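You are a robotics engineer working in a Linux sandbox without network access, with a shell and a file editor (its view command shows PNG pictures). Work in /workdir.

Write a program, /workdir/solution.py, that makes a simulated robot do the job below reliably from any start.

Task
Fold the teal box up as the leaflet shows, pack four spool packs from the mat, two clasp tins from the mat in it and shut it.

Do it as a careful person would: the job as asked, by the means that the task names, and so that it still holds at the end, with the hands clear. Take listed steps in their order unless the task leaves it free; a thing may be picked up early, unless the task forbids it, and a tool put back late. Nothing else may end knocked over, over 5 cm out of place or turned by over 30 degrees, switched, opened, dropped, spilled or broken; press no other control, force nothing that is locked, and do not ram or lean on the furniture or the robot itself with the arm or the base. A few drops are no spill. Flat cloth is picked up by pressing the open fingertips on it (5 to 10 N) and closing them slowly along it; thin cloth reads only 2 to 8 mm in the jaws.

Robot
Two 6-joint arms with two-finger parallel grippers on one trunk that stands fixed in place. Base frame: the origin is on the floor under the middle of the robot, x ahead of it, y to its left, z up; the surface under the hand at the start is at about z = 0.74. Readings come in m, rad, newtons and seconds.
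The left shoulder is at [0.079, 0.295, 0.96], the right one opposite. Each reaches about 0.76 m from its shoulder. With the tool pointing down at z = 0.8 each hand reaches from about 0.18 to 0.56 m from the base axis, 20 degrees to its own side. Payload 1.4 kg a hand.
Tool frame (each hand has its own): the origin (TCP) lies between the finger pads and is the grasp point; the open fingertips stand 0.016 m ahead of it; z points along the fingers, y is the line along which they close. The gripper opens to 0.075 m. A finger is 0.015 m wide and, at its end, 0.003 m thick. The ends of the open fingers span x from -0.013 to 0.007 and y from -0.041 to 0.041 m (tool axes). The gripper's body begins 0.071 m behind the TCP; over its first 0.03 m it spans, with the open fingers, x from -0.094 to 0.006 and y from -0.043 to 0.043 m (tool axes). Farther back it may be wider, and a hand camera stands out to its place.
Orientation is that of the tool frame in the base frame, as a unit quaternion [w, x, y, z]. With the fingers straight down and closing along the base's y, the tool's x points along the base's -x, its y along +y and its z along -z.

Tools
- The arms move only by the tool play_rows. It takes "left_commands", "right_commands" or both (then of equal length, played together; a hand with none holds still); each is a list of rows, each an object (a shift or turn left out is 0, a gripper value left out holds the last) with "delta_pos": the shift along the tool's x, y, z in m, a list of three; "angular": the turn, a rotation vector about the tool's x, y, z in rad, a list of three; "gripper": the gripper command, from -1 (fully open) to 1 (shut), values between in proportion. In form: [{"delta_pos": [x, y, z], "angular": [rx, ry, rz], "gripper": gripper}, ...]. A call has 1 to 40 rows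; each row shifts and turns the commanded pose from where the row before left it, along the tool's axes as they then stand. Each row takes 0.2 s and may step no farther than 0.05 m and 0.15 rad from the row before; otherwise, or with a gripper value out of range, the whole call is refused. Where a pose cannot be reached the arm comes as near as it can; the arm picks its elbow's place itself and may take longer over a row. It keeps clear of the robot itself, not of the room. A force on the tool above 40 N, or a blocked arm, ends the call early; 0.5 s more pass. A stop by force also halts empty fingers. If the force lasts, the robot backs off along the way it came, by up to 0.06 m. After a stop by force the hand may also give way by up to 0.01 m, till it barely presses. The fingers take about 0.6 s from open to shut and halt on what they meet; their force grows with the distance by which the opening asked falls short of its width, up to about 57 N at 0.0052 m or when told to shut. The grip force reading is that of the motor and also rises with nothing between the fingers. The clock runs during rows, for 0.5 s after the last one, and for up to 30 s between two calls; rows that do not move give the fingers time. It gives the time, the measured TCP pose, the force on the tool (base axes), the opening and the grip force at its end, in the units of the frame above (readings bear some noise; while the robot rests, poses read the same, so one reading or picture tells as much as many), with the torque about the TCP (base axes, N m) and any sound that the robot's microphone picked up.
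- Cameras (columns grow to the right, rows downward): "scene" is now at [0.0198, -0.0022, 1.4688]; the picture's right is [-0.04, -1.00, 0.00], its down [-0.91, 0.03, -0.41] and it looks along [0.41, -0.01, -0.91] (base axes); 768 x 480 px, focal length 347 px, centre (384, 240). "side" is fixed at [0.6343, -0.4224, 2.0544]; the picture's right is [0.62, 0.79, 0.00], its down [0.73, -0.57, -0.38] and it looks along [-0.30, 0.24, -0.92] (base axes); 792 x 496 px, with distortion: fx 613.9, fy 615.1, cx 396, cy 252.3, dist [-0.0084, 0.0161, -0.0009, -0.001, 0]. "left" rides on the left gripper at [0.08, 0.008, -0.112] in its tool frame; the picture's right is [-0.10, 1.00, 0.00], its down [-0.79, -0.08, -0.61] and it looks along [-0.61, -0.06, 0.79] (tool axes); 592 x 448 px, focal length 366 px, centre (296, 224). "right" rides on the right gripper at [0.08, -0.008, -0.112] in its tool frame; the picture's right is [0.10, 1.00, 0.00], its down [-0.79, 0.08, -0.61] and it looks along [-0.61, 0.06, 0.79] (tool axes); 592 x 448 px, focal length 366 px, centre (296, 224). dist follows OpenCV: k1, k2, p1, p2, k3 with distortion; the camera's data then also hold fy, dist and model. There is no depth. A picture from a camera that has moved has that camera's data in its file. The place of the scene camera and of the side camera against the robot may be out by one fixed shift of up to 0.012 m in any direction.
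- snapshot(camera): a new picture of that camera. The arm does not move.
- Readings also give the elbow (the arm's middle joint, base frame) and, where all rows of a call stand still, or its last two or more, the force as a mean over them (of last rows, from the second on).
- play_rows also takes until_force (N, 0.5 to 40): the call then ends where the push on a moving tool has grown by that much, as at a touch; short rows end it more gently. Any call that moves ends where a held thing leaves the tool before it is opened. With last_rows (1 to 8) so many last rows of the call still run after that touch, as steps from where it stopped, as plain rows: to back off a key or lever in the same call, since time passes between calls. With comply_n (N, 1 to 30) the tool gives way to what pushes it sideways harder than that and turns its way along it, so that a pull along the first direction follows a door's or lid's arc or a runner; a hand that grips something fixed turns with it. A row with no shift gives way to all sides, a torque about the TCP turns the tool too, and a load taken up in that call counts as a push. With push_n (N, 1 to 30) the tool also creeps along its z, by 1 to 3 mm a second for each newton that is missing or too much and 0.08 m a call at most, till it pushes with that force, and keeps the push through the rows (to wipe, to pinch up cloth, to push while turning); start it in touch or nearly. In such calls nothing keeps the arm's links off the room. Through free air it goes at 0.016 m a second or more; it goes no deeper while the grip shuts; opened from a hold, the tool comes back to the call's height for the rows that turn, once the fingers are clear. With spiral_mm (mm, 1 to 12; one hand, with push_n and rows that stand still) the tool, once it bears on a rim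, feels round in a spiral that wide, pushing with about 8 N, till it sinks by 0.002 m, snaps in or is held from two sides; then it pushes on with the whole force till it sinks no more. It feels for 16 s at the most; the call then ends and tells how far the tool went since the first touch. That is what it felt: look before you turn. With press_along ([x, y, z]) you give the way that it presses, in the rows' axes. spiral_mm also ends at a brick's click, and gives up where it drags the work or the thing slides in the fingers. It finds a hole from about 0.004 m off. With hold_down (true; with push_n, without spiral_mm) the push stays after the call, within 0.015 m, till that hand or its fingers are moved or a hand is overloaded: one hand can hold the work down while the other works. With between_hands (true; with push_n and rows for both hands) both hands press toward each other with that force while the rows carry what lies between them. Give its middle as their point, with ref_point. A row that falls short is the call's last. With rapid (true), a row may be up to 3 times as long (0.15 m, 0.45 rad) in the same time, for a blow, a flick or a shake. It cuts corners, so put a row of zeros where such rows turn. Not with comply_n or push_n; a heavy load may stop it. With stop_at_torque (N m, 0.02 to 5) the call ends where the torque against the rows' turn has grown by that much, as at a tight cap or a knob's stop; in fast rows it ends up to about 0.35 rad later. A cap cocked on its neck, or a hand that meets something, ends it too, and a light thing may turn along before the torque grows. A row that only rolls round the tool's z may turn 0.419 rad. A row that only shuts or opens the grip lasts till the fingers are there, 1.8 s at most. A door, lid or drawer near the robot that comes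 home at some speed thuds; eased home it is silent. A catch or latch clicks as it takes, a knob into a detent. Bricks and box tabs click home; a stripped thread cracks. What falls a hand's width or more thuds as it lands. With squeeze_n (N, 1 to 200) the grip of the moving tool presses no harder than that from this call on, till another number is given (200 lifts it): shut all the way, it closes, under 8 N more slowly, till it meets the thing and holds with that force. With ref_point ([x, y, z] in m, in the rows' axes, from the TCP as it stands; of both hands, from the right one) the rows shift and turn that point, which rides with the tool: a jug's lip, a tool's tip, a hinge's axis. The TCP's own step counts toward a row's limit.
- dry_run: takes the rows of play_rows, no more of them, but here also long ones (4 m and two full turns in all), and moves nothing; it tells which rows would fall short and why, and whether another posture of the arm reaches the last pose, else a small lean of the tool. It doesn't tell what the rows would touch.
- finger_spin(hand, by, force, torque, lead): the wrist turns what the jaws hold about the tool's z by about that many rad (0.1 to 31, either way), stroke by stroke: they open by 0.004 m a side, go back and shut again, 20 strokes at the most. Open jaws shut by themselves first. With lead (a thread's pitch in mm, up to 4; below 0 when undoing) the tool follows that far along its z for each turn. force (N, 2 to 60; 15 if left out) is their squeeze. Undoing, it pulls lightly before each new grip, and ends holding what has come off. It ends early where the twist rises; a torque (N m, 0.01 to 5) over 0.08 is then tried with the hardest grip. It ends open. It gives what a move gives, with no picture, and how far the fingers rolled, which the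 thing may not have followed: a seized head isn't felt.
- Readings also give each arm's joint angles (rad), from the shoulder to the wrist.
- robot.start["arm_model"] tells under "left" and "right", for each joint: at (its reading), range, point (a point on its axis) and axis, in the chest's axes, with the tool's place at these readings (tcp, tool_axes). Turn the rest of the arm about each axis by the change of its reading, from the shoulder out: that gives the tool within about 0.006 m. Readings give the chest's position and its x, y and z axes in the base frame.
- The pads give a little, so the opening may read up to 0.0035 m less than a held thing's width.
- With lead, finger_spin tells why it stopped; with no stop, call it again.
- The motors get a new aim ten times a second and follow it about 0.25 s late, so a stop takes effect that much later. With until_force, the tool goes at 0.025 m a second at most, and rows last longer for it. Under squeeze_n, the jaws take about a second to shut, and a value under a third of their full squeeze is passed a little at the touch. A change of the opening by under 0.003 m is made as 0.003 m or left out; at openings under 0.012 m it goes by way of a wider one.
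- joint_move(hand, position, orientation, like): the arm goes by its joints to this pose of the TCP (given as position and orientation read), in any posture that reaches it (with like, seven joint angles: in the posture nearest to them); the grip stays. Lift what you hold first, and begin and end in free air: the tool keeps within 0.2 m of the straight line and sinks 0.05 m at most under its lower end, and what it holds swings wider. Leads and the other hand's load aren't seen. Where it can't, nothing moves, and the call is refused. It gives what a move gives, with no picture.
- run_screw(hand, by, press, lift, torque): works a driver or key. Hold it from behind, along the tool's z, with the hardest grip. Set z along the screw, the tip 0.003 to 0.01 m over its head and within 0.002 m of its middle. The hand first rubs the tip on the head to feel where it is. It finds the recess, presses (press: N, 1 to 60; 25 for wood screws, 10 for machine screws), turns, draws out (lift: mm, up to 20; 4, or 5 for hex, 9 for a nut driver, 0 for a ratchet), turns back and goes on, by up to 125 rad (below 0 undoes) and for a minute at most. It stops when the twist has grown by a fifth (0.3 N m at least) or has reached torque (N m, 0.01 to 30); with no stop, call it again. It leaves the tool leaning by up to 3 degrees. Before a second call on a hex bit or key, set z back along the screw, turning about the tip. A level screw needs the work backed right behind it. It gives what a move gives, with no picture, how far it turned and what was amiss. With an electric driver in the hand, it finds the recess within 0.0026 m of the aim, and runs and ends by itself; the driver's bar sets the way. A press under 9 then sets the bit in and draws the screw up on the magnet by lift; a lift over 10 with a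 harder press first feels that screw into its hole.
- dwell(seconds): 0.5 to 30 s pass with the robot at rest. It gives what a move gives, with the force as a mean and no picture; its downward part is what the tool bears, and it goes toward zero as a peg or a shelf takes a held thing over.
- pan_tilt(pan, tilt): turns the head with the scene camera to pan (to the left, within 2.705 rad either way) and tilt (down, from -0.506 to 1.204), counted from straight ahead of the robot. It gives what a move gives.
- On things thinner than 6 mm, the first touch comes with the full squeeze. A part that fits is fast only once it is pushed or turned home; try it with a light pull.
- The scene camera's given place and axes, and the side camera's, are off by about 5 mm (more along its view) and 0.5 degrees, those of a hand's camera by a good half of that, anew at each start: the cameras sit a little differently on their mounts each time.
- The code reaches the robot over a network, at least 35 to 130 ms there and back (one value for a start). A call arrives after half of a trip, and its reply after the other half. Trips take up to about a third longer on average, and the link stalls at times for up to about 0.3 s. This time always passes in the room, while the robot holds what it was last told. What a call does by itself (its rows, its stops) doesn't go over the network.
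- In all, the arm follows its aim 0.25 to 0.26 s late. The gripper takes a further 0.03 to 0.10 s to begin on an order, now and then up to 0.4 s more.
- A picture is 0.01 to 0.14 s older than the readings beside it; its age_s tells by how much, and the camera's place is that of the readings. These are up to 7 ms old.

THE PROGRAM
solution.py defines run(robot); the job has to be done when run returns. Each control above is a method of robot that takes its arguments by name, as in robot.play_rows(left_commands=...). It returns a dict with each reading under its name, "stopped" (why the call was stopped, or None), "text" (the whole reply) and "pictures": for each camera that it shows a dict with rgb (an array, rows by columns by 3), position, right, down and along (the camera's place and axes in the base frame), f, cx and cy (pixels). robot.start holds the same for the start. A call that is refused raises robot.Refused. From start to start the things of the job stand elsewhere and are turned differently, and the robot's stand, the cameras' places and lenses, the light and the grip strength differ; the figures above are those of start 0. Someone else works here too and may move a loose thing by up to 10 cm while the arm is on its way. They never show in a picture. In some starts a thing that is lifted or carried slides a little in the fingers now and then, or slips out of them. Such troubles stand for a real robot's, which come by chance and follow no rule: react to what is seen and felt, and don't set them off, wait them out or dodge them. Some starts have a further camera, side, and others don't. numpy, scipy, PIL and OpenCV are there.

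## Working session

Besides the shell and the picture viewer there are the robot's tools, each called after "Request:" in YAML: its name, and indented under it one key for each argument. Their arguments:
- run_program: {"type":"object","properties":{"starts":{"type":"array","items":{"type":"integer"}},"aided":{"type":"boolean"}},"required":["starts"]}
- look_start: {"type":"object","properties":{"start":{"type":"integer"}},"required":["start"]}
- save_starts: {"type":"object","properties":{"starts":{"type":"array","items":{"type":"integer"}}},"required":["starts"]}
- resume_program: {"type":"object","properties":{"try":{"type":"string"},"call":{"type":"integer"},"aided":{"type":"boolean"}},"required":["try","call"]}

Start 0 reads:
clock: 0.0
left_position: [0.3339, 0.2185, 0.9826]
left_orientation: [0.01, 0.006, 1.0, 0.003]
left_wrist_force: [-0.3, -0.6, -0.9]
left_wrist_torque: [-0.01, -0.01, 0.0]
left_finger_gap: 0.075
left_gripper_force: 0.0
left_joint angles: [0.258, 0.197, 0.0, 1.595, 1.332, 1.583, 0.246]
left_elbow: [0.1291, 0.2819, 1.219]
right_position: [0.3152, -0.1058, 0.9518]
right_orientation: [0.003, -0.01, 1.0, 0.004]
right_wrist_force: [-0.9, -0.8, -0.7]
right_wrist_torque: [0.05, 0.01, 0.02]
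right_finger_gap: 0.075
right_gripper_force: 0.0
right_joint angles: [0.576, 0.323, 0.0, 1.56, 1.251, 1.567, 0.557]
right_elbow: [0.1468, -0.2439, 1.2099]
chest position: [0.0, 0.0001, 0.9599]
chest axes: [[1.0, -0.0004, 0.0], [0.0004, 1.0, 0.0], [0.0, 0.0, 1.0]]
head pan, tilt: [-0.035, 1.152]
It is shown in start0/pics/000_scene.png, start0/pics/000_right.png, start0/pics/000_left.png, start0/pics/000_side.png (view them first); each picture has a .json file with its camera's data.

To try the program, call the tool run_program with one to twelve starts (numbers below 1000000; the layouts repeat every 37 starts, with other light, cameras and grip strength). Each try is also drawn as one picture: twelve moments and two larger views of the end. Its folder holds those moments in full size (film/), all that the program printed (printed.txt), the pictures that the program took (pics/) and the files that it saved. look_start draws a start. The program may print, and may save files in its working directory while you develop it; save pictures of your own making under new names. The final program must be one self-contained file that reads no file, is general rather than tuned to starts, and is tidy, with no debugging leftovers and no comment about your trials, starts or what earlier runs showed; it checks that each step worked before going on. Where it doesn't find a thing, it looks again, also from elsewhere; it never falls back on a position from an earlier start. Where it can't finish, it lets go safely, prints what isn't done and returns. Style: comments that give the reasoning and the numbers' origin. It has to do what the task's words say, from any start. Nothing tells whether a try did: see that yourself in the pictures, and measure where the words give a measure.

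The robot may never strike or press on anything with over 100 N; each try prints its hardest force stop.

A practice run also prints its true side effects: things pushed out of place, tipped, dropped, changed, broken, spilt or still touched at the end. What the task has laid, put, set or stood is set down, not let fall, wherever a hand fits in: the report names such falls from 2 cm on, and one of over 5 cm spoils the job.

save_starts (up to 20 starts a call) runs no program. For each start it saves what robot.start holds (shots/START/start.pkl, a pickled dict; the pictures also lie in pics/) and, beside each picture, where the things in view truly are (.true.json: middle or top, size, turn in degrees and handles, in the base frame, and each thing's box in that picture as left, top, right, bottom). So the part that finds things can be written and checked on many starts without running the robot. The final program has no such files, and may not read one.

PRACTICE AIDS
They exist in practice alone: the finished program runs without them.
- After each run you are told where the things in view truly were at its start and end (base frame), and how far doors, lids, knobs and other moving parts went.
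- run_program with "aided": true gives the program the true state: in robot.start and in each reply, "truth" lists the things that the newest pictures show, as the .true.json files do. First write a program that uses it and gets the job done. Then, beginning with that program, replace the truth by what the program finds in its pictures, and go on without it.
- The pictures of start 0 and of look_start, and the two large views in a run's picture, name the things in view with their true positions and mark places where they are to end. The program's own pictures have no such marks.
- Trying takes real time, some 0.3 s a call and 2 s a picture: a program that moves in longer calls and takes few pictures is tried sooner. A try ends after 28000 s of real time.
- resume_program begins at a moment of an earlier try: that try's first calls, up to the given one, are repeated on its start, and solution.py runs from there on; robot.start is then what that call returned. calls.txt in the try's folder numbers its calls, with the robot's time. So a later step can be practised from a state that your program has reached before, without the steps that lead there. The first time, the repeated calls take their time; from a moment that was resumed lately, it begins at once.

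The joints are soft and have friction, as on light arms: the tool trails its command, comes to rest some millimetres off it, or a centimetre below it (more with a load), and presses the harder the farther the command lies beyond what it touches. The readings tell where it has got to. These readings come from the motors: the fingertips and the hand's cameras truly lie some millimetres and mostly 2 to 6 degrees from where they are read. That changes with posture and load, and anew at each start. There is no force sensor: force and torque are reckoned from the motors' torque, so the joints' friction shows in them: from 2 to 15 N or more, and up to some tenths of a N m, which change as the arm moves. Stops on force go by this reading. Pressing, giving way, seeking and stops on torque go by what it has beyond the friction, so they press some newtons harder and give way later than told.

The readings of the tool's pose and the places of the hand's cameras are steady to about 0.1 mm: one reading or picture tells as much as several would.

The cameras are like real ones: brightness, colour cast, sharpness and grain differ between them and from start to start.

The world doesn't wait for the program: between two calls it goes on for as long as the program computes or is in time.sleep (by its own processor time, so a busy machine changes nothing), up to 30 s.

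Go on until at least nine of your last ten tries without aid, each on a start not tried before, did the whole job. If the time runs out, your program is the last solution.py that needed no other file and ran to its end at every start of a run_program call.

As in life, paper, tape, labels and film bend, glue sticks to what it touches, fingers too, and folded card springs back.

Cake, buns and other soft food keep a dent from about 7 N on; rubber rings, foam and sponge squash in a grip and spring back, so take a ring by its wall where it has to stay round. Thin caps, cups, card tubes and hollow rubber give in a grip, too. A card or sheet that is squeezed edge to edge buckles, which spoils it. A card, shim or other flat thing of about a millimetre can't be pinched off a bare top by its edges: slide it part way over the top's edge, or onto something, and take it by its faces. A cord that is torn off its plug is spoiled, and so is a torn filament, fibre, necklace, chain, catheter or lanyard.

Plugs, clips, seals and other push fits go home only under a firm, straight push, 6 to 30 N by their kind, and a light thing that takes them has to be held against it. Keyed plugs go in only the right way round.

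```bash
cd /workdir; ls -laR . | head -50; nproc; free -g; python3 -c "import cv2, numpy, scipy; print(cv2.__version__, numpy.__version__, scipy.__version__)"
```

```text
.:
total 16
drwxr-xr-x  4 agent agent 4096 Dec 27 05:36 .
drwxr-xr-x 22 root  root  4096 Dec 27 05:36 ..
drwxr-xr-x  2 agent agent 4096 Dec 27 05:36 pics
drwxr-xr-x  3 agent agent 4096 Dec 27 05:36 start0

./pics:
total 8
drwxr-xr-x 2 agent agent 4096 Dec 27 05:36 .
drwxr-xr-x 4 agent agent 4096 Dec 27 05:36 ..

./start0:
total 12
drwxr-xr-x 3 agent agent 4096 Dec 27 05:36 .
drwxr-xr-x 4 agent agent 4096 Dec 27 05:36 ..
drwxr-xr-x 2 agent agent 4096 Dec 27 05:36 pics

./start0/pics:
total 1856
drwxr-xr-x 2 agent agent   4096 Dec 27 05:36 .
drwxr-xr-x 3 agent agent   4096 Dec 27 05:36 ..
-rw-r--r-- 1 agent agent    196 Jan  1  1970 000_left.json
-rw-r--r-- 1 agent agent 401052 Jan  1  1970 000_left.png
-rw-r--r-- 1 agent agent    198 Jan  1  1970 000_right.json
-rw-r--r-- 1 agent agent 333787 Jan  1  1970 000_right.png
-rw-r--r-- 1 agent agent    199 Jan  1  1970 000_scene.json
-rw-r--r-- 1 agent agent 521919 Jan  1  1970 000_scene.png
-rw-r--r-- 1 agent agent    273 Jan  1  1970 000_side.json
-rw-r--r-- 1 agent agent 610583 Jan  1  1970 000_side.png
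2
               total        used        free      shared  buff/cache   available
Mem:               3           0           3           0           0           3
Swap:              0           0           0
4.12.0 2.3.5 1.16.1
```

View /workdir/start0/pics/000_scene.png

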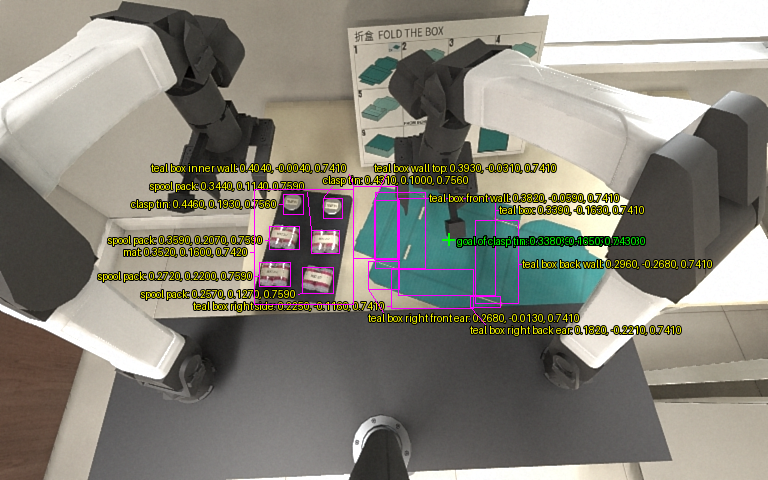

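View /workdir/start0/pics/000_right.png

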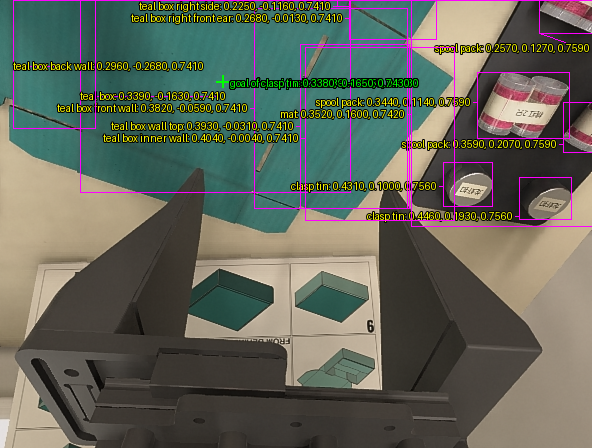

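View /workdir/start0/pics/000_left.png

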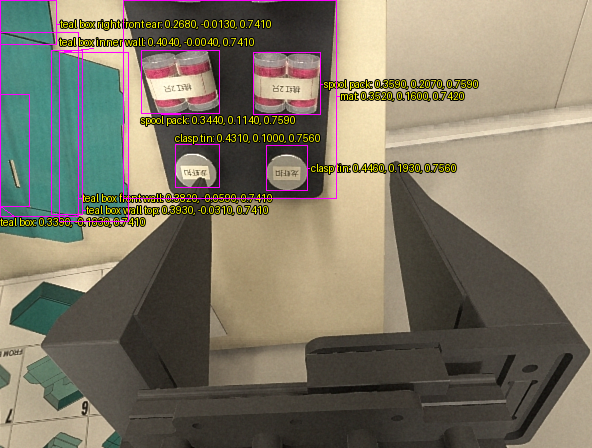

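View /workdir/start0/pics/000_side.png

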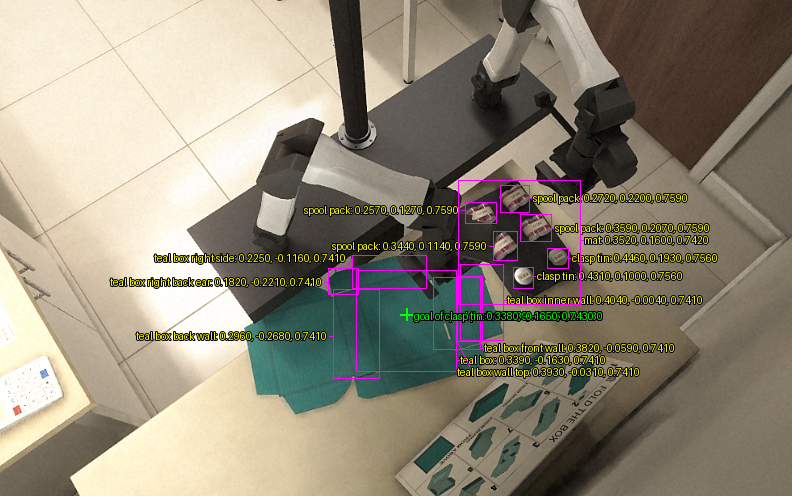

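Request:
save_starts:
  starts: [0,1,2,3,4,5,6,7,8,9,10,11,12,13,14,15,16,17,18,19]

```text
shots/0: start.pkl, pics/000_scene.true.json, pics/000_right.true.json, pics/000_left.true.json, pics/000_side.true.json
shots/1: start.pkl, pics/000_scene.true.json, pics/000_right.true.json, pics/000_left.true.json, pics/000_side.true.json
shots/2: start.pkl, pics/000_scene.true.json, pics/000_right.true.json, pics/000_left.true.json, pics/000_side.true.json
shots/3: start.pkl, pics/000_scene.true.json, pics/000_right.true.json, pics/000_left.true.json, pics/000_side.true.json
shots/4: start.pkl, pics/000_scene.true.json, pics/000_right.true.json, pics/000_left.true.json, pics/000_side.true.json
shots/5: start.pkl, pics/000_scene.true.json, pics/000_right.true.json, pics/000_left.true.json, pics/000_side.true.json
shots/6: start.pkl, pics/000_scene.true.json, pics/000_right.true.json, pics/000_left.true.json, pics/000_side.true.json
shots/7: start.pkl, pics/000_scene.true.json, pics/000_right.true.json, pics/000_left.true.json, pics/000_side.true.json
shots/8: start.pkl, pics/000_scene.true.json, pics/000_right.true.json, pics/000_left.true.json, pics/000_side.true.json
shots/9: start.pkl, pics/000_scene.true.json, pics/000_right.true.json, pics/000_left.true.json, pics/000_side.true.json
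shots/10: start.pkl, pics/000_scene.true.json, pics/000_right.true.json, pics/000_left.true.json, pics/000_side.true.json
shots/11: start.pkl, pics/000_scene.true.json, pics/000_right.true.json, pics/000_left.true.json, pics/000_side.true.json
shots/12: start.pkl, pics/000_scene.true.json, pics/000_right.true.json, pics/000_left.true.json, pics/000_side.true.json
shots/13: start.pkl, pics/000_scene.true.json, pics/000_right.true.json, pics/000_left.true.json, pics/000_side.true.json
shots/14: start.pkl, pics/000_scene.true.json, pics/000_right.true.json, pics/000_left.true.json, pics/000_side.true.json
shots/15: start.pkl, pics/000_scene.true.json, pics/000_right.true.json, pics/000_left.true.json, pics/000_side.true.json
shots/16: start.pkl, pics/000_scene.true.json, pics/000_right.true.json, pics/000_left.true.json, pics/000_side.true.json
shots/17: start.pkl, pics/000_scene.true.json, pics/000_right.true.json, pics/000_left.true.json, pics/000_side.true.json
shots/18: start.pkl, pics/000_scene.true.json, pics/000_right.true.json, pics/000_left.true.json, pics/000_side.true.json
shots/19: start.pkl, pics/000_scene.true.json, pics/000_right.true.json, pics/000_left.true.json, pics/000_side.true.json
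```

```bash
cd /workdir; ls -R shots/0; cat shots/0/pics/000_scene.true.json; echo; cat shots/0/pics/000_side.true.json; echo; cat shots/0/pics/000_scene.json; python3 -c "
import pickle
s=pickle.load(open('shots/0/start.pkl','rb'))
for k,v in s.items():
    if k=='pictures':
        for c,p in v.items():
            print(c,{kk:(vv if kk!='rgb' else vv.shape) for kk,vv in p.items()})
    else: print(k,v)
"
```

```text
shots/0:
pics
start.pkl

shots/0/pics:
000_left.json
000_left.png
000_left.true.json
000_right.json
000_right.png
000_right.true.json
000_scene.json
000_scene.png
000_scene.true.json
000_side.json
000_side.png
000_side.true.json
{"time_s": 0.0, "things": [{"name": "teal box", "centre": [0.339, -0.163, 0.741], "size": [0.193, 0.173, 0.003], "yaw": 158.0, "tilt": 0, "foot_top_z": [0.74, 0.743], "box": [398, 198, 495, 295]}, {"name": "spool pack", "centre": [0.359, 0.207, 0.759], "size": [0.058, 0.044, 0.029], "yaw": -101.0, "tilt": 0, "foot_top_z": [0.745, 0.774], "box": [269, 226, 299, 249]}, {"name": "teal box inside", "top": [0.338, -0.165, 0.743], "size": [0.166, 0.136], "yaw": 158.0}, {"name": "spool pack", "centre": [0.272, 0.22, 0.759], "size": [0.058, 0.044, 0.029], "yaw": -95.0, "tilt": 0, "foot_top_z": [0.745, 0.774], "box": [259, 262, 290, 286]}, {"name": "spool pack", "centre": [0.257, 0.127, 0.759], "size": [0.058, 0.044, 0.029], "yaw": -104.0, "tilt": 0, "foot_top_z": [0.745, 0.774], "box": [302, 267, 333, 293]}, {"name": "spool pack", "centre": [0.344, 0.114, 0.759], "size": [0.058, 0.044, 0.029], "yaw": -93.0, "tilt": 0, "foot_top_z": [0.745, 0.774], "box": [311, 230, 339, 253]}, {"name": "clasp tin", "centre": [0.431, 0.1, 0.756], "size": [0.043, 0.043, 0.023], "yaw": -99.0, "tilt": 0, "foot_top_z": [0.745, 0.768], "box": [323, 198, 342, 218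]}, {"name": "clasp tin", "centre": [0.446, 0.193, 0.756], "size": [0.043, 0.043, 0.023], "yaw": -99.0, "tilt": 0, "foot_top_z": [0.745, 0.768], "box": [283, 194, 303, 214]}, {"name": "teal box front wall", "centre": [0.382, -0.059, 0.741], "moves": "turns", "axis": [0.92, -0.38, 0.0], "pivot": [0.372, -0.083, 0.741], "now": -0.0, "shut_open": [90.0, 0.0], "box": [375, 192, 425, 268]}, {"name": "teal box right side", "centre": [0.225, -0.116, 0.741], "moves": "turns", "axis": [0.38, 0.92, 0.0], "pivot": [0.249, -0.127, 0.741], "now": 0.0, "shut_open": [90.0, 0.0], "box": [391, 269, 473, 308]}, {"name": "teal box right front ear", "centre": [0.268, -0.013, 0.741], "handles": [[0.28, 0.007, 0.741]], "moves": "turns", "axis": [0.92, -0.38, 0.0], "pivot": [0.256, -0.039, 0.741], "now": -0.0, "shut_open": [90.0, 0.0], "box": [368, 261, 399, 289]}, {"name": "teal box wall top", "centre": [0.393, -0.031, 0.741], "moves": "turns", "axis": [0.92, -0.38, 0.0], "pivot": [0.392, -0.034, 0.741], "now": -0.0, "shut_open": [90.0, 0.0], "box": [374, 200, 399, 259]}, {"name": "teal box inner wall", "centre": [0.404, -0.004, 0.741], "handles": [[0.411, 0.013, 0.741]], "moves": "turns", "axis": [0.92, -0.38, 0.0], "pivot": [0.395, -0.028, 0.741], "now": -0.0, "shut_open": [90.0, 0.0], "box": [353, 186, 397, 258]}, {"name": "mat", "centre": [0.352, 0.16, 0.742], "size": [0.176, 0.27, 0.005], "yaw": -99.0, "tilt": 0, "foot_top_z": [0.74, 0.745], "box": [254, 189, 353, 304]}, {"name": "teal box back wall", "centre": [0.296, -0.268, 0.741], "moves": "turns", "axis": [-0.92, 0.38, 0.0], "pivot": [0.306, -0.244, 0.741], "now": -0.0, "shut_open": [90.0, 0.0], "box": [475, 220, 518, 303]}, {"name": "teal box right back ear", "centre": [0.182, -0.221, 0.741], "handles": [[0.177, -0.243, 0.741]], "moves":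 "turns", "axis": [-0.92, 0.38, 0.0], "pivot": [0.193, -0.193, 0.741], "now": 0.0, "shut_open": [90.0, 0.0], "box": [470, 296, 500, 307]}]}
{"time_s": 0.0, "things": [{"name": "teal box", "centre": [0.339, -0.163, 0.741], "size": [0.193, 0.173, 0.003], "yaw": 158.0, "tilt": 0, "foot_top_z": [0.74, 0.743], "box": [356, 270, 456, 371]}, {"name": "spool pack", "centre": [0.359, 0.207, 0.759], "size": [0.058, 0.044, 0.029], "yaw": -101.0, "tilt": 0, "foot_top_z": [0.745, 0.774], "box": [520, 214, 551, 241]}, {"name": "teal box inside", "top": [0.338, -0.165, 0.743], "size": [0.166, 0.136], "yaw": 158.0}, {"name": "spool pack", "centre": [0.272, 0.22, 0.759], "size": [0.058, 0.044, 0.029], "yaw": -95.0, "tilt": 0, "foot_top_z": [0.745, 0.774], "box": [500, 185, 529, 212]}, {"name": "spool pack", "centre": [0.257, 0.127, 0.759], "size": [0.058, 0.044, 0.029], "yaw": -104.0, "tilt": 0, "foot_top_z": [0.745, 0.774], "box": [465, 202, 496, 223]}, {"name": "spool pack", "centre": [0.344, 0.114, 0.759], "size": [0.058, 0.044, 0.029], "yaw": -93.0, "tilt": 0, "foot_top_z": [0.745, 0.774], "box": [493, 231, 517, 260]}, {"name": "clasp tin", "centre": [0.431, 0.1, 0.756], "size": [0.043, 0.043, 0.023], "yaw": -99.0, "tilt": 0, "foot_top_z": [0.745, 0.768], "box": [513, 267, 533, 288]}, {"name": "clasp tin", "centre": [0.446, 0.193, 0.756], "size": [0.043, 0.043, 0.023], "yaw": -99.0, "tilt": 0, "foot_top_z": [0.745, 0.768], "box": [547, 248, 568, 268]}, {"name": "teal box front wall", "centre": [0.382, -0.059, 0.741], "moves": "turns", "axis": [0.92, -0.38, 0.0], "pivot": [0.372, -0.083, 0.741], "now": -0.0, "shut_open": [90.0, 0.0], "box": [433, 277, 480, 349]}, {"name": "teal box right side", "centre": [0.225, -0.116, 0.741], "moves": "turns", "axis": [0.38, 0.92, 0.0], "pivot": [0.249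, -0.127, 0.741], "now": 0.0, "shut_open": [90.0, 0.0], "box": [352, 255, 426, 288]}, {"name": "teal box right front ear", "centre": [0.268, -0.013, 0.741], "handles": [[0.28, 0.007, 0.741]], "moves": "turns", "axis": [0.92, -0.38, 0.0], "pivot": [0.256, -0.039, 0.741], "now": -0.0, "shut_open": [90.0, 0.0]}, {"name": "teal box wall top", "centre": [0.393, -0.031, 0.741], "moves": "turns", "axis": [0.92, -0.38, 0.0], "pivot": [0.392, -0.034, 0.741], "now": -0.0, "shut_open": [90.0, 0.0], "box": [457, 276, 482, 341]}, {"name": "teal box inner wall", "centre": [0.404, -0.004, 0.741], "handles": [[0.411, 0.013, 0.741]], "moves": "turns", "axis": [0.92, -0.38, 0.0], "pivot": [0.395, -0.028, 0.741], "now": -0.0, "shut_open": [90.0, 0.0], "box": [460, 264, 503, 340]}, {"name": "mat", "centre": [0.352, 0.16, 0.742], "size": [0.176, 0.27, 0.005], "yaw": -99.0, "tilt": 0, "foot_top_z": [0.74, 0.745], "box": [458, 180, 580, 304]}, {"name": "teal box back wall", "centre": [0.296, -0.268, 0.741], "moves": "turns", "axis": [-0.92, 0.38, 0.0], "pivot": [0.306, -0.244, 0.741], "now": -0.0, "shut_open": [90.0, 0.0], "box": [333, 289, 379, 378]}, {"name": "teal box right back ear", "centre": [0.182, -0.221, 0.741], "handles": [[0.177, -0.243, 0.741]], "moves": "turns", "axis": [-0.92, 0.38, 0.0], "pivot": [0.193, -0.193, 0.741], "now": 0.0, "shut_open": [90.0, 0.0], "box": [328, 268, 358, 294]}]}
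{"position": [0.0198, -0.0022, 1.4688], "right": [-0.0351, -0.9994, 0.0], "down": [-0.9127, 0.032, -0.4073], "along": [0.4071, -0.0143, -0.9133], "f": 347.3, "cx": 384.0, "cy": 240.0, "age_s": 0.091}stopped None
text clock: 0.0
left_position: [0.3339, 0.2185, 0.9826]
left_orientation: [0.01, 0.006, 1.0, 0.003]
left_wrist_force: [-0.3, -0.6, -0.9]
left_wrist_torque: [-0.01, -0.01, 0.0]
left_finger_gap: 0.075
left_gripper_force: 0.0
left_joint angles: [0.258, 0.197, 0.0, 1.595, 1.332, 1.583, 0.246]
left_elbow: [0.1291, 0.2819, 1.219]
right_position: [0.3152, -0.1058, 0.9518]
right_orientation: [0.003, -0.01, 1.0, 0.004]
right_wrist_force: [-0.9, -0.8, -0.7]
right_wrist_torque: [0.05, 0.01, 0.02]
right_finger_gap: 0.075
right_gripper_force: 0.0
right_joint angles: [0.576, 0.323, 0.0, 1.56, 1.251, 1.567, 0.557]
right_elbow: [0.1468, -0.2439, 1.2099]
chest position: [0.0, 0.0001, 0.9599]
chest axes: [[1.0, -0.0004, 0.0], [0.0004, 1.0, 0.0], [0.0, 0.0, 1.0]]
head pan, tilt: [-0.035, 1.152]
clock 0.0
left_position [0.3339, 0.2185, 0.9826]
left_orientation [0.01, 0.006, 1.0, 0.003]
left_wrist_force [-0.3, -0.6, -0.9]
left_wrist_torque [-0.01, -0.01, 0.0]
left_finger_gap 0.075
left_gripper_force 0.0
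left_joint angles [0.258, 0.197, 0.0, 1.595, 1.332, 1.583, 0.246]
left_elbow [0.1291, 0.2819, 1.219]
right_position [0.3152, -0.1058, 0.9518]
right_orientation [0.003, -0.01, 1.0, 0.004]
right_wrist_force [-0.9, -0.8, -0.7]
right_wrist_torque [0.05, 0.01, 0.02]
right_finger_gap 0.075
right_gripper_force 0.0
right_joint angles [0.576, 0.323, 0.0, 1.56, 1.251, 1.567, 0.557]
right_elbow [0.1468, -0.2439, 1.2099]
chest position [0.0, 0.0001, 0.9599]
chest axes [[1.0, -0.0004, 0.0], [0.0004, 1.0, 0.0], [0.0, 0.0, 1.0]]
head pan, tilt [-0.035, 1.152]
scene {'position': array([ 0.0198, -0.0022,  1.4688]), 'right': array([-0.0351, -0.9994,  0.    ]), 'down': array([-0.9127,  0.032 , -0.4073]), 'along': array([ 0.4071, -0.0143, -0.9133]), 'f': 347.3, 'cx': 384.0, 'cy': 240.0, 'age_s': 0.091, 'rgb': (480, 768, 3)}
right {'position': array([ 0.2346, -0.1156,  1.0627]), 'right': array([-0.1162,  0.9932,  0.0071]), 'down': array([0.7817, 0.087 , 0.6175]), 'along': array([ 0.6127,  0.0773, -0.7866]), 'f': 365.7, 'cx': 296.0, 'cy': 224.0, 'age_s': 0.096, 'rgb': (448, 592, 3)}
left {'position': array([0.2516, 0.2262, 1.0927]), 'right': array([0.11  , 0.9939, 0.0097]), 'down': array([ 0.7726, -0.0916,  0.6283]), 'along': array([ 0.6253, -0.0616, -0.778 ]), 'f': 365.7, 'cx': 296.0, 'cy': 224.0, 'age_s': 0.088, 'rgb': (448, 592, 3)}
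side {'position': array([ 0.6343, -0.4224,  2.0544]), 'right': array([0.6169, 0.787 , 0.    ]), 'down': array([ 0.7276, -0.5704, -0.3811]), 'along': array([-0.3   ,  0.2351, -0.9245]), 'f': 613.9, 'cx': 396.0, 'cy': 252.3, 'fy': 615.1, 'dist': array([-0.0084,  0.0161, -0.0009, -0.001 ,  0.    ]), 'model': 'radial', 'age_s': 0.091, 'rgb': (496, 792, 3)}
arm_model {'left': {'at': [0.25848, 0.1967, 0.0, 1.59488, 1.33151, 1.58284, 0.24627], 'range': [[-2.58309, 3.01942], [-1.53589, 2.05949], [0.0, 0.0], [0.03491, 3.05433], [-1.53589, 1.53589], [0.03491, 3.10669], [-2.05949, 2.05949]], 'point': [[0.06, 0.3, -0.0409], [0.0793, 0.2949, 0.0], [0.0793, 0.2949, 0.0], [0.1292, 0.2817, 0.2589], [0.373, 0.2172, 0.2638], [0.4125, 0.2068, 0.1906], [0.3751, 0.2171, 0.1545]], 'axis': [[0.0, 0.0, -1.0], [0.2556, 0.9668, 0.0], [0.0, 0.0, 0.0], [0.2556, 0.9668, 0.0], [0.2556, 0.9668, 0.0], [0.9666, -0.2556, 0.0186], [-0.021, -0.0068, 0.9998]], 'slides': [False, False, False, False, False, False, False], 'tcp': [0.3339, 0.2186, 0.0226], 'tool_axes': [[-0.9997, 0.0121, -0.0209], [0.012, 0.9999, 0.0071], [0.021, 0.0068, -0.9998]]}, 'right': {'at': [0.57666, 0.32254, 0.0, 1.55945, 1.25105, 1.56783, 0.55746], 'range': [[-2.58309, 3.01942], [-1.53589, 2.05949], [0.0, 0.0], [0.03491, 3.05433], [-1.53589, 1.53589], [0.03491, 3.10669], [-2.05949, 2.05949]], 'point': [[0.06, -0.3, -0.0409], [0.0768, -0.2891, 0.0], [0.0768, -0.2891, 0.0], [0.1469, -0.2434, 0.2504], [0.3578, -0.1063, 0.2325], [0.3915, -0.0844, 0.1588], [0.3586, -0.1057, 0.1232]], 'axis': [[0.0, 0.0, 1.0], [-0.5453, 0.8383, 0.0], [0.0, 0.0, 0.0], [-0.5453, 0.8383, 0.0], [-0.5453, 0.8383, 0.0], [-0.8382, -0.5452, -0.0085], [0.0055, 0.0072, -1.0]], 'slides': [False, False, False, False, False, False, False], 'tcp': [0.3153, -0.1056, -0.0081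], 'tool_axes': [[-0.9998, -0.0193, -0.0056], [-0.0193, 0.9998, 0.0071], [0.0055, 0.0072, -1.0]]}}
```

Request:
save_starts:
  starts: [20,21,22,23,24,25,26,27,28,29,30,31,32,33,34,35,36]

```text
shots/20: start.pkl, pics/000_scene.true.json, pics/000_right.true.json, pics/000_left.true.json, pics/000_side.true.json
shots/21: start.pkl, pics/000_scene.true.json, pics/000_right.true.json, pics/000_left.true.json, pics/000_side.true.json
shots/22: start.pkl, pics/000_scene.true.json, pics/000_right.true.json, pics/000_left.true.json, pics/000_side.true.json
shots/23: start.pkl, pics/000_scene.true.json, pics/000_right.true.json, pics/000_left.true.json, pics/000_side.true.json
shots/24: start.pkl, pics/000_scene.true.json, pics/000_right.true.json, pics/000_left.true.json, pics/000_side.true.json
shots/25: start.pkl, pics/000_scene.true.json, pics/000_right.true.json, pics/000_left.true.json, pics/000_side.true.json
shots/26: start.pkl, pics/000_scene.true.json, pics/000_right.true.json, pics/000_left.true.json, pics/000_side.true.json
shots/27: start.pkl, pics/000_scene.true.json, pics/000_right.true.json, pics/000_left.true.json, pics/000_side.true.json
shots/28: start.pkl, pics/000_scene.true.json, pics/000_right.true.json, pics/000_left.true.json, pics/000_side.true.json
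shots/29: start.pkl, pics/000_scene.true.json, pics/000_right.true.json, pics/000_left.true.json, pics/000_side.true.json
shots/30: start.pkl, pics/000_scene.true.json, pics/000_right.true.json, pics/000_left.true.json, pics/000_side.true.json
shots/31: start.pkl, pics/000_scene.true.json, pics/000_right.true.json, pics/000_left.true.json, pics/000_side.true.json
shots/32: start.pkl, pics/000_scene.true.json, pics/000_right.true.json, pics/000_left.true.json, pics/000_side.true.json
shots/33: start.pkl, pics/000_scene.true.json, pics/000_right.true.json, pics/000_left.true.json, pics/000_side.true.json
shots/34: start.pkl, pics/000_scene.true.json, pics/000_right.true.json, pics/000_left.true.json, pics/000_side.true.json
shots/35: start.pkl, pics/000_scene.true.json, pics/000_right.true.json, pics/000_left.true.json, pics/000_side.true.json
shots/36: start.pkl, pics/000_scene.true.json, pics/000_right.true.json, pics/000_left.true.json, pics/000_side.true.json
```

```bash
cd /workdir; mkdir -p dev view; cat > dev/summ.py <<'E'
import json,pickle,glob,numpy as np
for s in range(37):
    st=pickle.load(open(f'shots/{s}/start.pkl','rb'))
    th={}
    L=[]
    for f in glob.glob(f'shots/{s}/pics/*.true.json'):
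        for t in json.load(open(f))['things']:
            key=(t['name'],tuple(t.get('centre',t.get('top',[]))))
            th[key]=t
    names=[k[0] for k in th]
    b=[t for t in th.values() if t['name']=='teal box'][0]
    m=[t for t in th.values() if t['name']=='mat']
    ins=[t for t in th.values() if t['name']=='teal box inside']
    other=sorted(set(n for n in names if not n.startswith('teal') and n not in('mat','spool pack','clasp tin')))
    print(s,'side' in st['pictures'],b['centre'],b['size'],b['yaw'],ins[0]['size'] if ins else None,'mat',m[0]['centre'],m[0]['size'][:2],m[0]['yaw'],names.count('spool pack'),names.count('clasp tin'),other,st['chest position'])
E
python3 dev/summ.py
python3 - <<'E'
from PIL import Image
ims=[Image.open(f'/workdir/shots/{s}/pics/000_scene.png') for s in range(12)]
W=Image.new('RGB',(640*3,400*4))
for i,im in enumerate(ims): W.paste(im.resize((640,400)),((i%3)*640,(i//3)*400))
W.save('/workdir/view/a.png')
E
```

```text
0 True [0.339, -0.163, 0.741] [0.193, 0.173, 0.003] 158.0 [0.166, 0.136] mat [0.352, 0.16, 0.742] [0.176, 0.27] -99.0 4 2 [] [0.0, 0.0001, 0.9599]Traceback (most recent call last):
  File "/workdir/dev/summ.py", line 15, in <module>
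    print(s,'side' in st['pictures'],b['centre'],b['size'],b['yaw'],ins[0]['size'] if ins else None,'mat',m[0]['centre'],m[0]['size'][:2],m[0]['yaw'],names.count('spool pack'),names.count('clasp tin'),other,st['chest position'])
                                                                                                          ~^^^
IndexError: list index out of range
```

View /workdir/view/a.png

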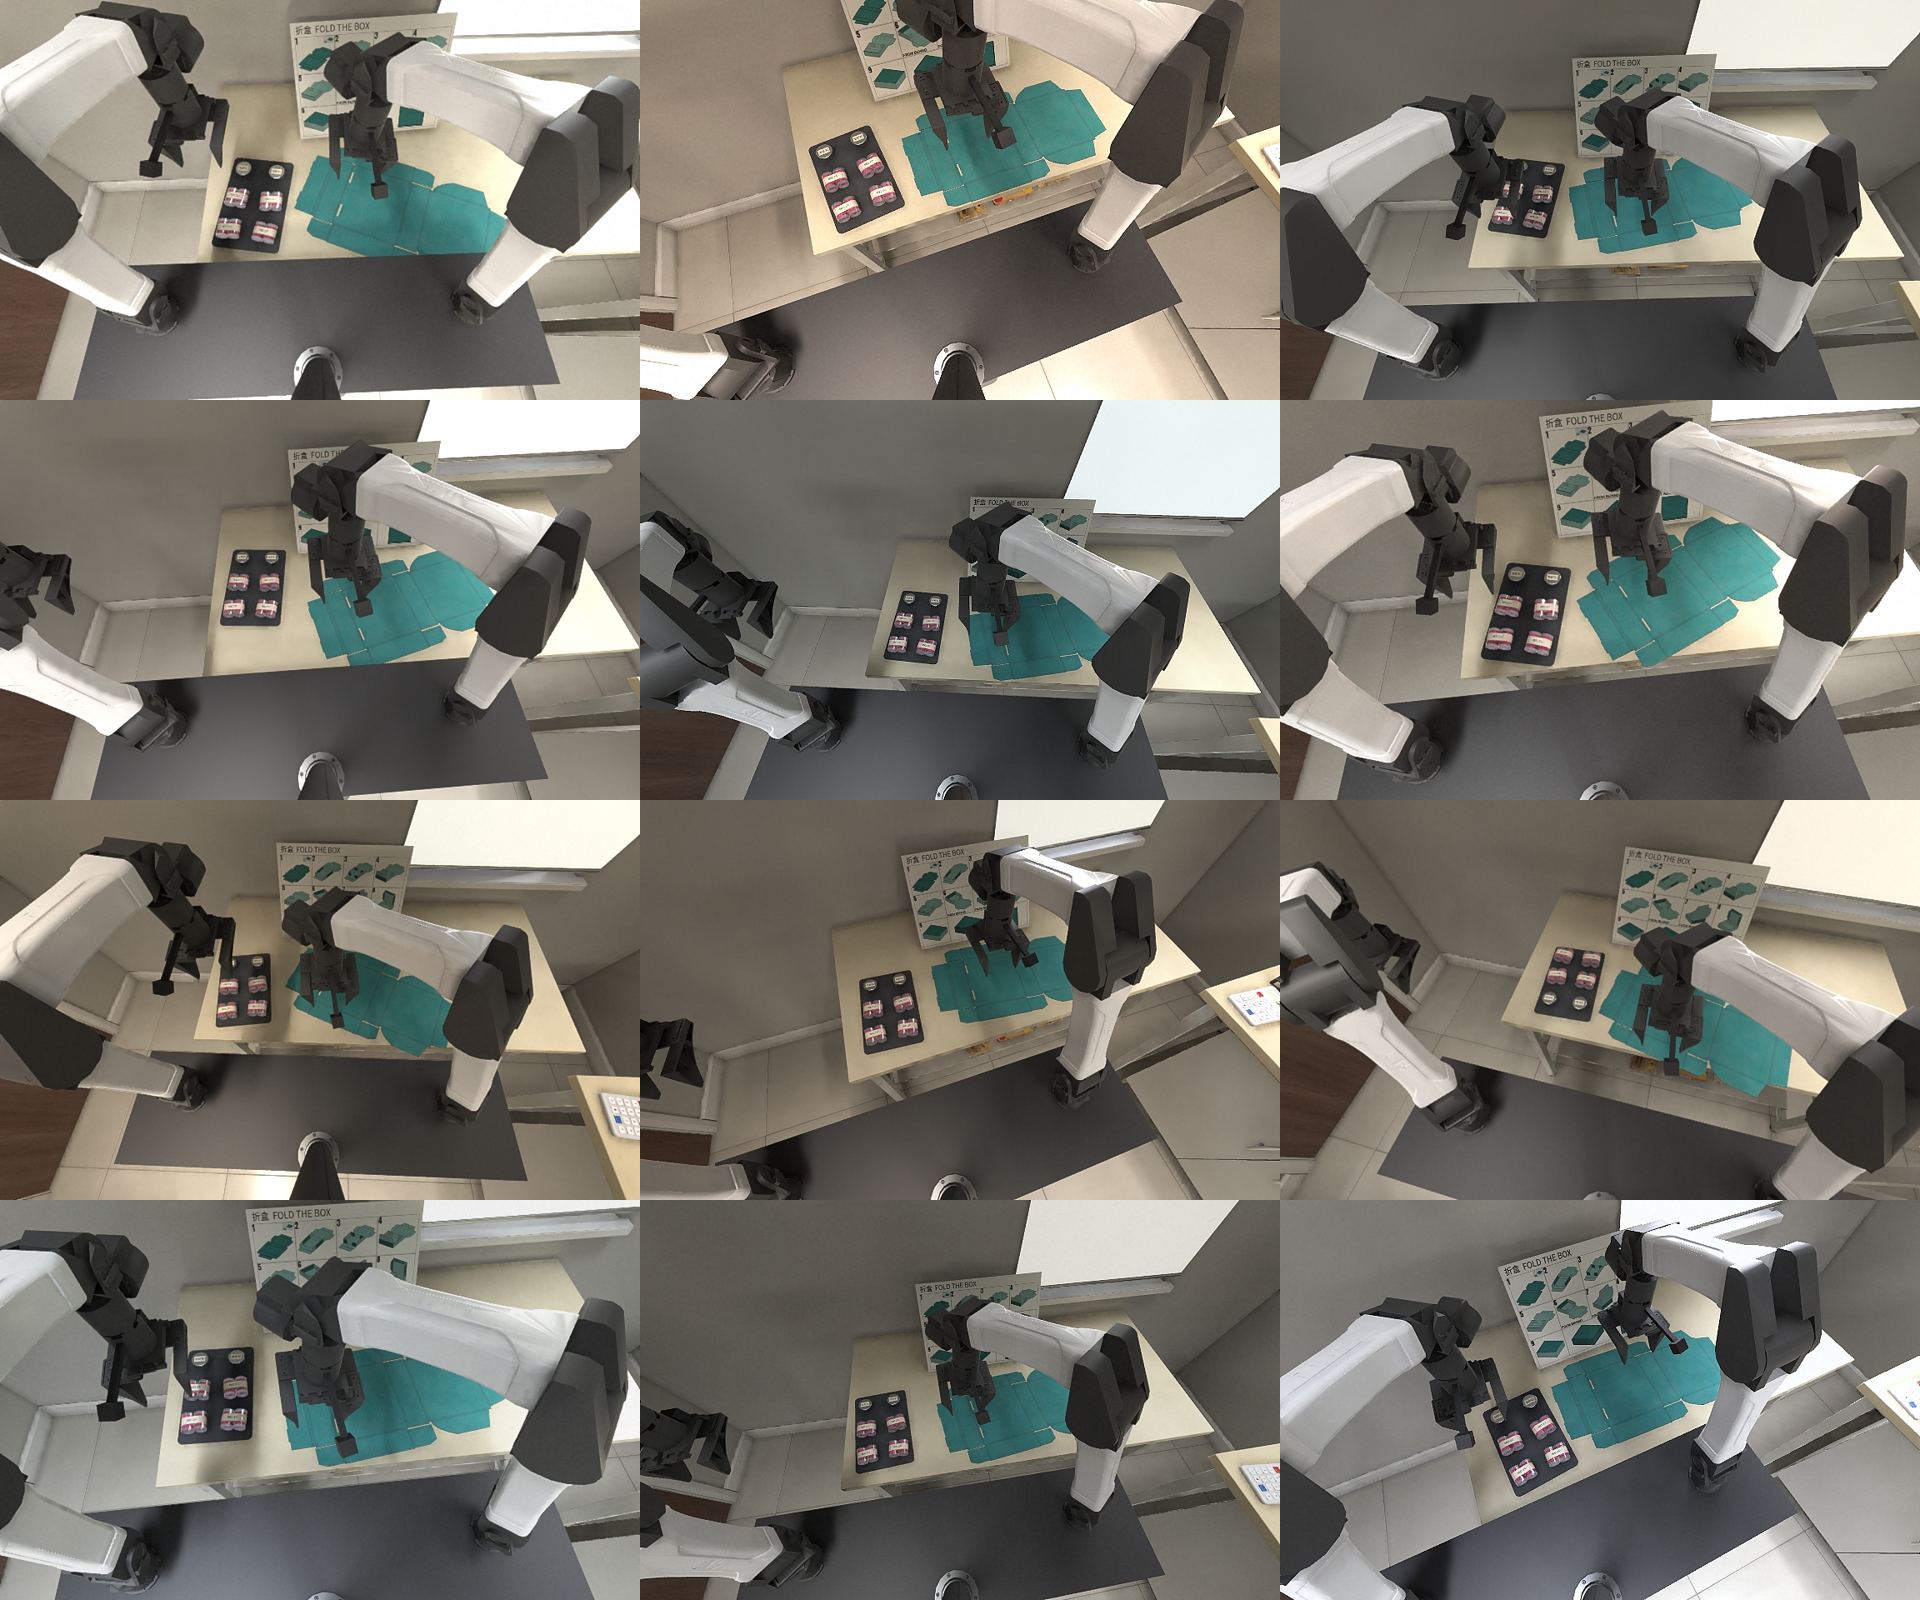

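```bash
cd /workdir; cat > dev/summ.py <<'E'
import json,pickle,glob,numpy as np
for s in range(37):
    st=pickle.load(open(f'shots/{s}/start.pkl','rb'))
    th={}
    L=[]
    for f in glob.glob(f'shots/{s}/pics/*.true.json'):
        for t in json.load(open(f))['things']:
            key=(t['name'],tuple(t.get('centre',t.get('top',[]))))
            th[key]=t
    names=[k[0] for k in th]
    b=[t for t in th.values() if t['name']=='teal box'][0]
    m=[t for t in th.values() if t['name']=='mat']
    ins=[t for t in th.values() if t['name']=='teal box inside']
    other=sorted(set(n for n in names if not n.startswith('teal') and n not in('mat','spool pack','clasp tin')))
    sp=[t for t in th.values() if t['name']=='spool pack']
    c=np.array([t['centre'] for t in th.values() if t['name'] in('spool pack','clasp tin')])
    print(s,int('side' in st['pictures']),b['centre'],b['size'][:2],b['yaw'],ins[0]['size'] if ins else None,'items x',c[:,0].min(),c[:,0].max(),'y',c[:,1].min(),c[:,1].max(),sp[0]['size'],names.count('spool pack'),names.count('clasp tin'),other,st['chest position'][2])
E
python3 dev/summ.py; python3 - <<'E'
import json,glob
names={}
for f in glob.glob('/workdir/shots/*/pics/*.true.json'):
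    for t in json.load(open(f))['things']:
        names.setdefault(t['name'],t)
for n,t in names.items(): print(n, t.get('shut_open'), t.get('size'))
E
```

```text
0 1 [0.339, -0.163, 0.741] [0.193, 0.173] 158.0 [0.166, 0.136] items x 0.257 0.446 y 0.1 0.22 [0.058, 0.044, 0.029] 4 2 [] 0.9599
1 1 [0.434, -0.23, 0.741] [0.193, 0.173] -179.0 [0.166, 0.136] items x 0.359 0.545 y 0.055 0.169 [0.058, 0.044, 0.029] 4 2 [] 0.96
2 1 [0.476, -0.126, 0.741] [0.193, 0.173] -170.0 [0.166, 0.136] items x 0.412 0.602 y 0.145 0.268 [0.058, 0.044, 0.029] 4 2 [] 0.9601
3 1 [0.349, -0.203, 0.741] [0.193, 0.173] -166.0 [0.166, 0.136] items x 0.368 0.551 y 0.114 0.222 [0.058, 0.044, 0.029] 4 2 [] 0.9599
4 1 [0.399, -0.215, 0.741] [0.193, 0.173] -170.0 [0.166, 0.136] items x 0.322 0.503 y 0.105 0.21 [0.058, 0.044, 0.029] 4 2 [] 0.9601
5 1 [0.398, -0.197, 0.741] [0.193, 0.173] -156.0 [0.166, 0.136] items x 0.289 0.481 y 0.077 0.207 [0.058, 0.044, 0.029] 4 2 [] 0.9601
6 1 [0.43, -0.085, 0.741] [0.193, 0.173] 157.0 [0.166, 0.136] items x 0.319 0.506 y 0.21 0.327 [0.058, 0.044, 0.029] 4 2 [] 0.96
7 1 [0.479, -0.304, 0.741] [0.193, 0.173] 174.0 [0.166, 0.136] items x 0.379 0.562 y -0.003 0.104 [0.058, 0.044, 0.029] 4 2 [] 0.9598
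8 1 [0.472, -0.091, 0.741] [0.193, 0.173] 168.0 [0.166, 0.136] items x 0.425 0.606 y 0.18 0.283 [0.058, 0.044, 0.029] 4 2 [] 0.9601
9 1 [0.397, -0.143, 0.741] [0.193, 0.173] -173.0 [0.166, 0.136] items x 0.368 0.547 y 0.169 0.267 [0.058, 0.044, 0.029] 4 2 [] 0.96
10 1 [0.405, -0.212, 0.741] [0.193, 0.173] -173.0 [0.166, 0.136] items x 0.316 0.498 y 0.126 0.232 [0.058, 0.044, 0.029] 4 2 [] 0.9598
11 1 [0.385, -0.275, 0.741] [0.193, 0.173] 178.0 [0.166, 0.136] items x 0.264 0.448 y -0.026 0.084 [0.058, 0.044, 0.029] 4 2 [] 0.9601
12 1 [0.422, -0.184, 0.741] [0.193, 0.173] 159.0 [0.166, 0.136] items x 0.372 0.563 y 0.076 0.2 [0.058, 0.044, 0.029] 4 2 [] 0.96
13 1 [0.489, -0.252, 0.741] [0.193, 0.173] 159.0 [0.166, 0.136] items x 0.434 0.626 y 0.055 0.182 [0.058, 0.044, 0.029] 4 2 [] 0.9598
14 1 [0.458, -0.199, 0.741] [0.193, 0.173] 174.0 [0.166, 0.136] items x 0.4 0.58 y 0.096 0.197 [0.058, 0.044, 0.029] 4 2 [] 0.96
15 1 [0.406, -0.151, 0.741] [0.193, 0.173] -179.0 [0.166, 0.136] items x 0.359 0.541 y 0.151 0.257 [0.058, 0.044, 0.029] 4 2 [] 0.96
16 1 [0.532, -0.23, 0.741] [0.193, 0.173] 155.0 [0.166, 0.136] items x 0.422 0.601 y 0.088 0.187 [0.058, 0.044, 0.029] 4 2 [] 0.9601
17 1 [0.483, -0.115, 0.741] [0.193, 0.173] 167.0 [0.166, 0.136] items x 0.438 0.614 y 0.159 0.253 [0.058, 0.044, 0.029] 4 2 [] 0.9598
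18 1 [0.496, -0.102, 0.741] [0.193, 0.173] 163.0 [0.166, 0.136] items x 0.427 0.621 y 0.146 0.278 [0.058, 0.044, 0.029] 4 2 [] 0.96
19 1 [0.486, -0.226, 0.741] [0.193, 0.173] 177.0 [0.166, 0.136] items x 0.426 0.604 y 0.054 0.151 [0.058, 0.044, 0.029] 4 2 [] 0.9601
20 1 [0.482, -0.147, 0.741] [0.193, 0.173] -163.0 [0.166, 0.136] items x 0.423 0.613 y 0.149 0.273 [0.058, 0.044, 0.029] 4 2 [] 0.9601
21 1 [0.433, -0.264, 0.741] [0.193, 0.173] 171.0 [0.166, 0.136] items x 0.299 0.481 y 0.03 0.136 [0.058, 0.044, 0.029] 4 2 [] 0.96
22 1 [0.485, -0.14, 0.741] [0.193, 0.173] -177.0 [0.166, 0.136] items x 0.432 0.628 y 0.144 0.288 [0.058, 0.044, 0.029] 4 2 [] 0.96
23 1 [0.429, -0.212, 0.741] [0.193, 0.173] 150.0 [0.166, 0.136] items x 0.358 0.554 y 0.034 0.179 [0.058, 0.044, 0.029] 4 2 [] 0.9598
24 1 [0.329, -0.153, 0.741] [0.193, 0.173] -165.0 [0.166, 0.136] items x 0.284 0.463 y 0.103 0.203 [0.058, 0.044, 0.029] 4 2 [] 0.96
25 1 [0.427, -0.149, 0.741] [0.193, 0.173] 157.0 [0.166, 0.136] items x 0.306 0.491 y 0.172 0.283 [0.058, 0.044, 0.029] 4 2 [] 0.96
26 1 [0.488, -0.292, 0.741] [0.193, 0.173] -167.0 [0.166, 0.136] items x 0.475 0.662 y -0.001 0.118 [0.058, 0.044, 0.029] 4 2 [] 0.96
27 1 [0.532, -0.216, 0.741] [0.193, 0.173] 155.0 [0.166, 0.136] items x 0.429 0.618 y 0.105 0.227 [0.058, 0.044, 0.029] 4 2 [] 0.96
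28 1 [0.41, -0.137, 0.741] [0.193, 0.173] 169.0 [0.166, 0.136] items x 0.343 0.523 y 0.151 0.253 [0.058, 0.044, 0.029] 4 2 [] 0.96
29 1 [0.528, -0.12, 0.741] [0.193, 0.173] 168.0 [0.166, 0.136] items x 0.462 0.656 y 0.135 0.271 [0.058, 0.044, 0.029] 4 2 [] 0.96
30 1 [0.466, -0.22, 0.741] [0.193, 0.173] -170.0 [0.166, 0.136] items x 0.381 0.569 y 0.038 0.158 [0.058, 0.044, 0.029] 4 2 [] 0.96
31 1 [0.335, -0.193, 0.741] [0.193, 0.173] 154.0 [0.166, 0.136] items x 0.268 0.454 y 0.095 0.209 [0.058, 0.044, 0.029] 4 2 [] 0.96
32 1 [0.362, -0.269, 0.741] [0.193, 0.173] 179.0 [0.166, 0.136] items x 0.312 0.488 y 0.067 0.162 [0.058, 0.044, 0.029] 4 2 [] 0.96
33 1 [0.388, -0.264, 0.741] [0.193, 0.173] -173.0 [0.166, 0.136] items x 0.366 0.552 y 0.062 0.177 [0.058, 0.044, 0.029] 4 2 [] 0.9603
34 1 [0.506, -0.214, 0.741] [0.193, 0.173] 160.0 [0.166, 0.136] items x 0.425 0.606 y 0.075 0.179 [0.058, 0.044, 0.029] 4 2 [] 0.96
35 1 [0.442, -0.265, 0.741] [0.193, 0.173] 155.0 [0.166, 0.136] items x 0.335 0.529 y -0.005 0.132 [0.058, 0.044, 0.029] 4 2 [] 0.9598
36 1 [0.367, -0.198, 0.741] [0.193, 0.173] -175.0 [0.166, 0.136] items x 0.28 0.459 y 0.131 0.231 [0.058, 0.044, 0.029] 4 2 [] 0.9599
teal box None [0.193, 0.173, 0.003]
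spool pack None [0.058, 0.044, 0.029]
teal box inside None [0.166, 0.136]
clasp tin None [0.043, 0.043, 0.023]
teal box wall top [90.0, 0.0] None
teal box inner wall [90.0, 0.0] None
teal box front wall [90.0, 0.0] None
teal box right front ear [90.0, 0.0] None
teal box right side [90.0, 0.0] None
teal box left front ear [90.0, 0.0] None
teal box left side [90.0, 0.0] None
teal box back wall [90.0, 0.0] None
teal box right back ear [90.0, 0.0] None
mat None [0.176, 0.27, 0.005]
teal box right lid wing [90.0, 0.0] None
teal box lid [90.0, 0.0] None
```

```bash
cd /workdir; cat > dev/base0.py <<'E'
import numpy as np, cv2, pickle, time
from scipy.spatial.transform import Rotation as Rot

def quat_R(q):
    return Rot.from_quat([q[1], q[2], q[3], q[0]]).as_matrix()
def R_quat(R):
    q = Rot.from_matrix(R).as_quat(); return [q[3], q[0], q[1], q[2]]
def rot(axis, a):
    axis=np.array(axis,float); return Rot.from_rotvec(axis/np.linalg.norm(axis)*a).as_matrix()
DOWN = np.array([[-1.,0,0],[0,1,0],[0,0,-1]])
D=np.radians

class Bot:
    def __init__(s, robot):
        s.r=robot; s.last=robot.start
        s.cmd={h:(np.array(s.last[h+'_position']),quat_R(s.last[h+'_orientation'])) for h in('left','right')}
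    def pose(s,h):
        return np.array(s.last[h+'_position']),quat_R(s.last[h+'_orientation'])
    def rows(s,h,p,R,n,grip=None):
        p0,R0=s.cmd[h]; rv=Rot.from_matrix(R0.T@R).as_rotvec(); out=[]; Rc=R0
        for i in range(n):
            row={'delta_pos':(Rc.T@(p-p0)/n).tolist(),'angular':(rv/n).tolist()}
            if grip is not None: row['gripper']=grip
            out.append(row); Rc=Rc@Rot.from_rotvec(rv/n).as_matrix()
        return out
    def move(s,left=None,right=None,step=0.03,**kw):
        T={h:t for h,t in(('left',left),('right',right)) if t is not None}
        n=1
        for h,t in T.items():
            p0,R0=s.cmd[h]
            n=max(n,int(np.ceil(np.linalg.norm(np.array(t[0])-p0)/step)),int(np.ceil(np.linalg.norm(Rot.from_matrix(R0.T@t[1]).as_rotvec())/0.14)))
        a={h+'_commands':s.rows(h,np.array(t[0],float),t[1],n,t[2] if len(t)>2 else None) for h,t in T.items()}
        s.last=s.r.play_rows(**a,**kw)
        for h,t in T.items(): s.cmd[h]=(np.array(t[0],float),t[1])
        return s.last
E
cat > dev/e1.py <<'E'
def run(robot):
    import os,sys
    print(os.getcwd(), sys.version, dir(robot))
    print(robot.start.get('truth'))
    b=Bot(robot)
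    r=b.move(left=([0.30,0.42,1.0],DOWN),right=([0.22,-0.52,1.05],rot([0,0,1],D(-50))@DOWN))
    print(r['text']); print(r.keys(), r['pictures'].keys())
    r=robot.pan_tilt(pan=-0.3,tilt=0.95); print(r['text'], r['pictures'].keys())
    r=robot.snapshot(camera='scene'); print(r['text'], r['pictures'].keys())
    print(r.get('truth'))
    r=robot.snapshot(camera='side')
    # look at the leaflet with right hand camera
    for p,t in (([0.40,-0.14,0.93],20),([0.44,-0.10,0.90],30),([0.44,-0.2,0.90],30),([0.44,-0.10,0.82],30),([0.44,-0.2,0.82],30)):
        R=rot([0,1,0],D(-t))@DOWN
        r=b.move(right=(p,R)); print(r['text'])
        robot.snapshot(camera='right')
E
cat dev/base0.py dev/e1.py > solution.py
```

```text
(no output)
```

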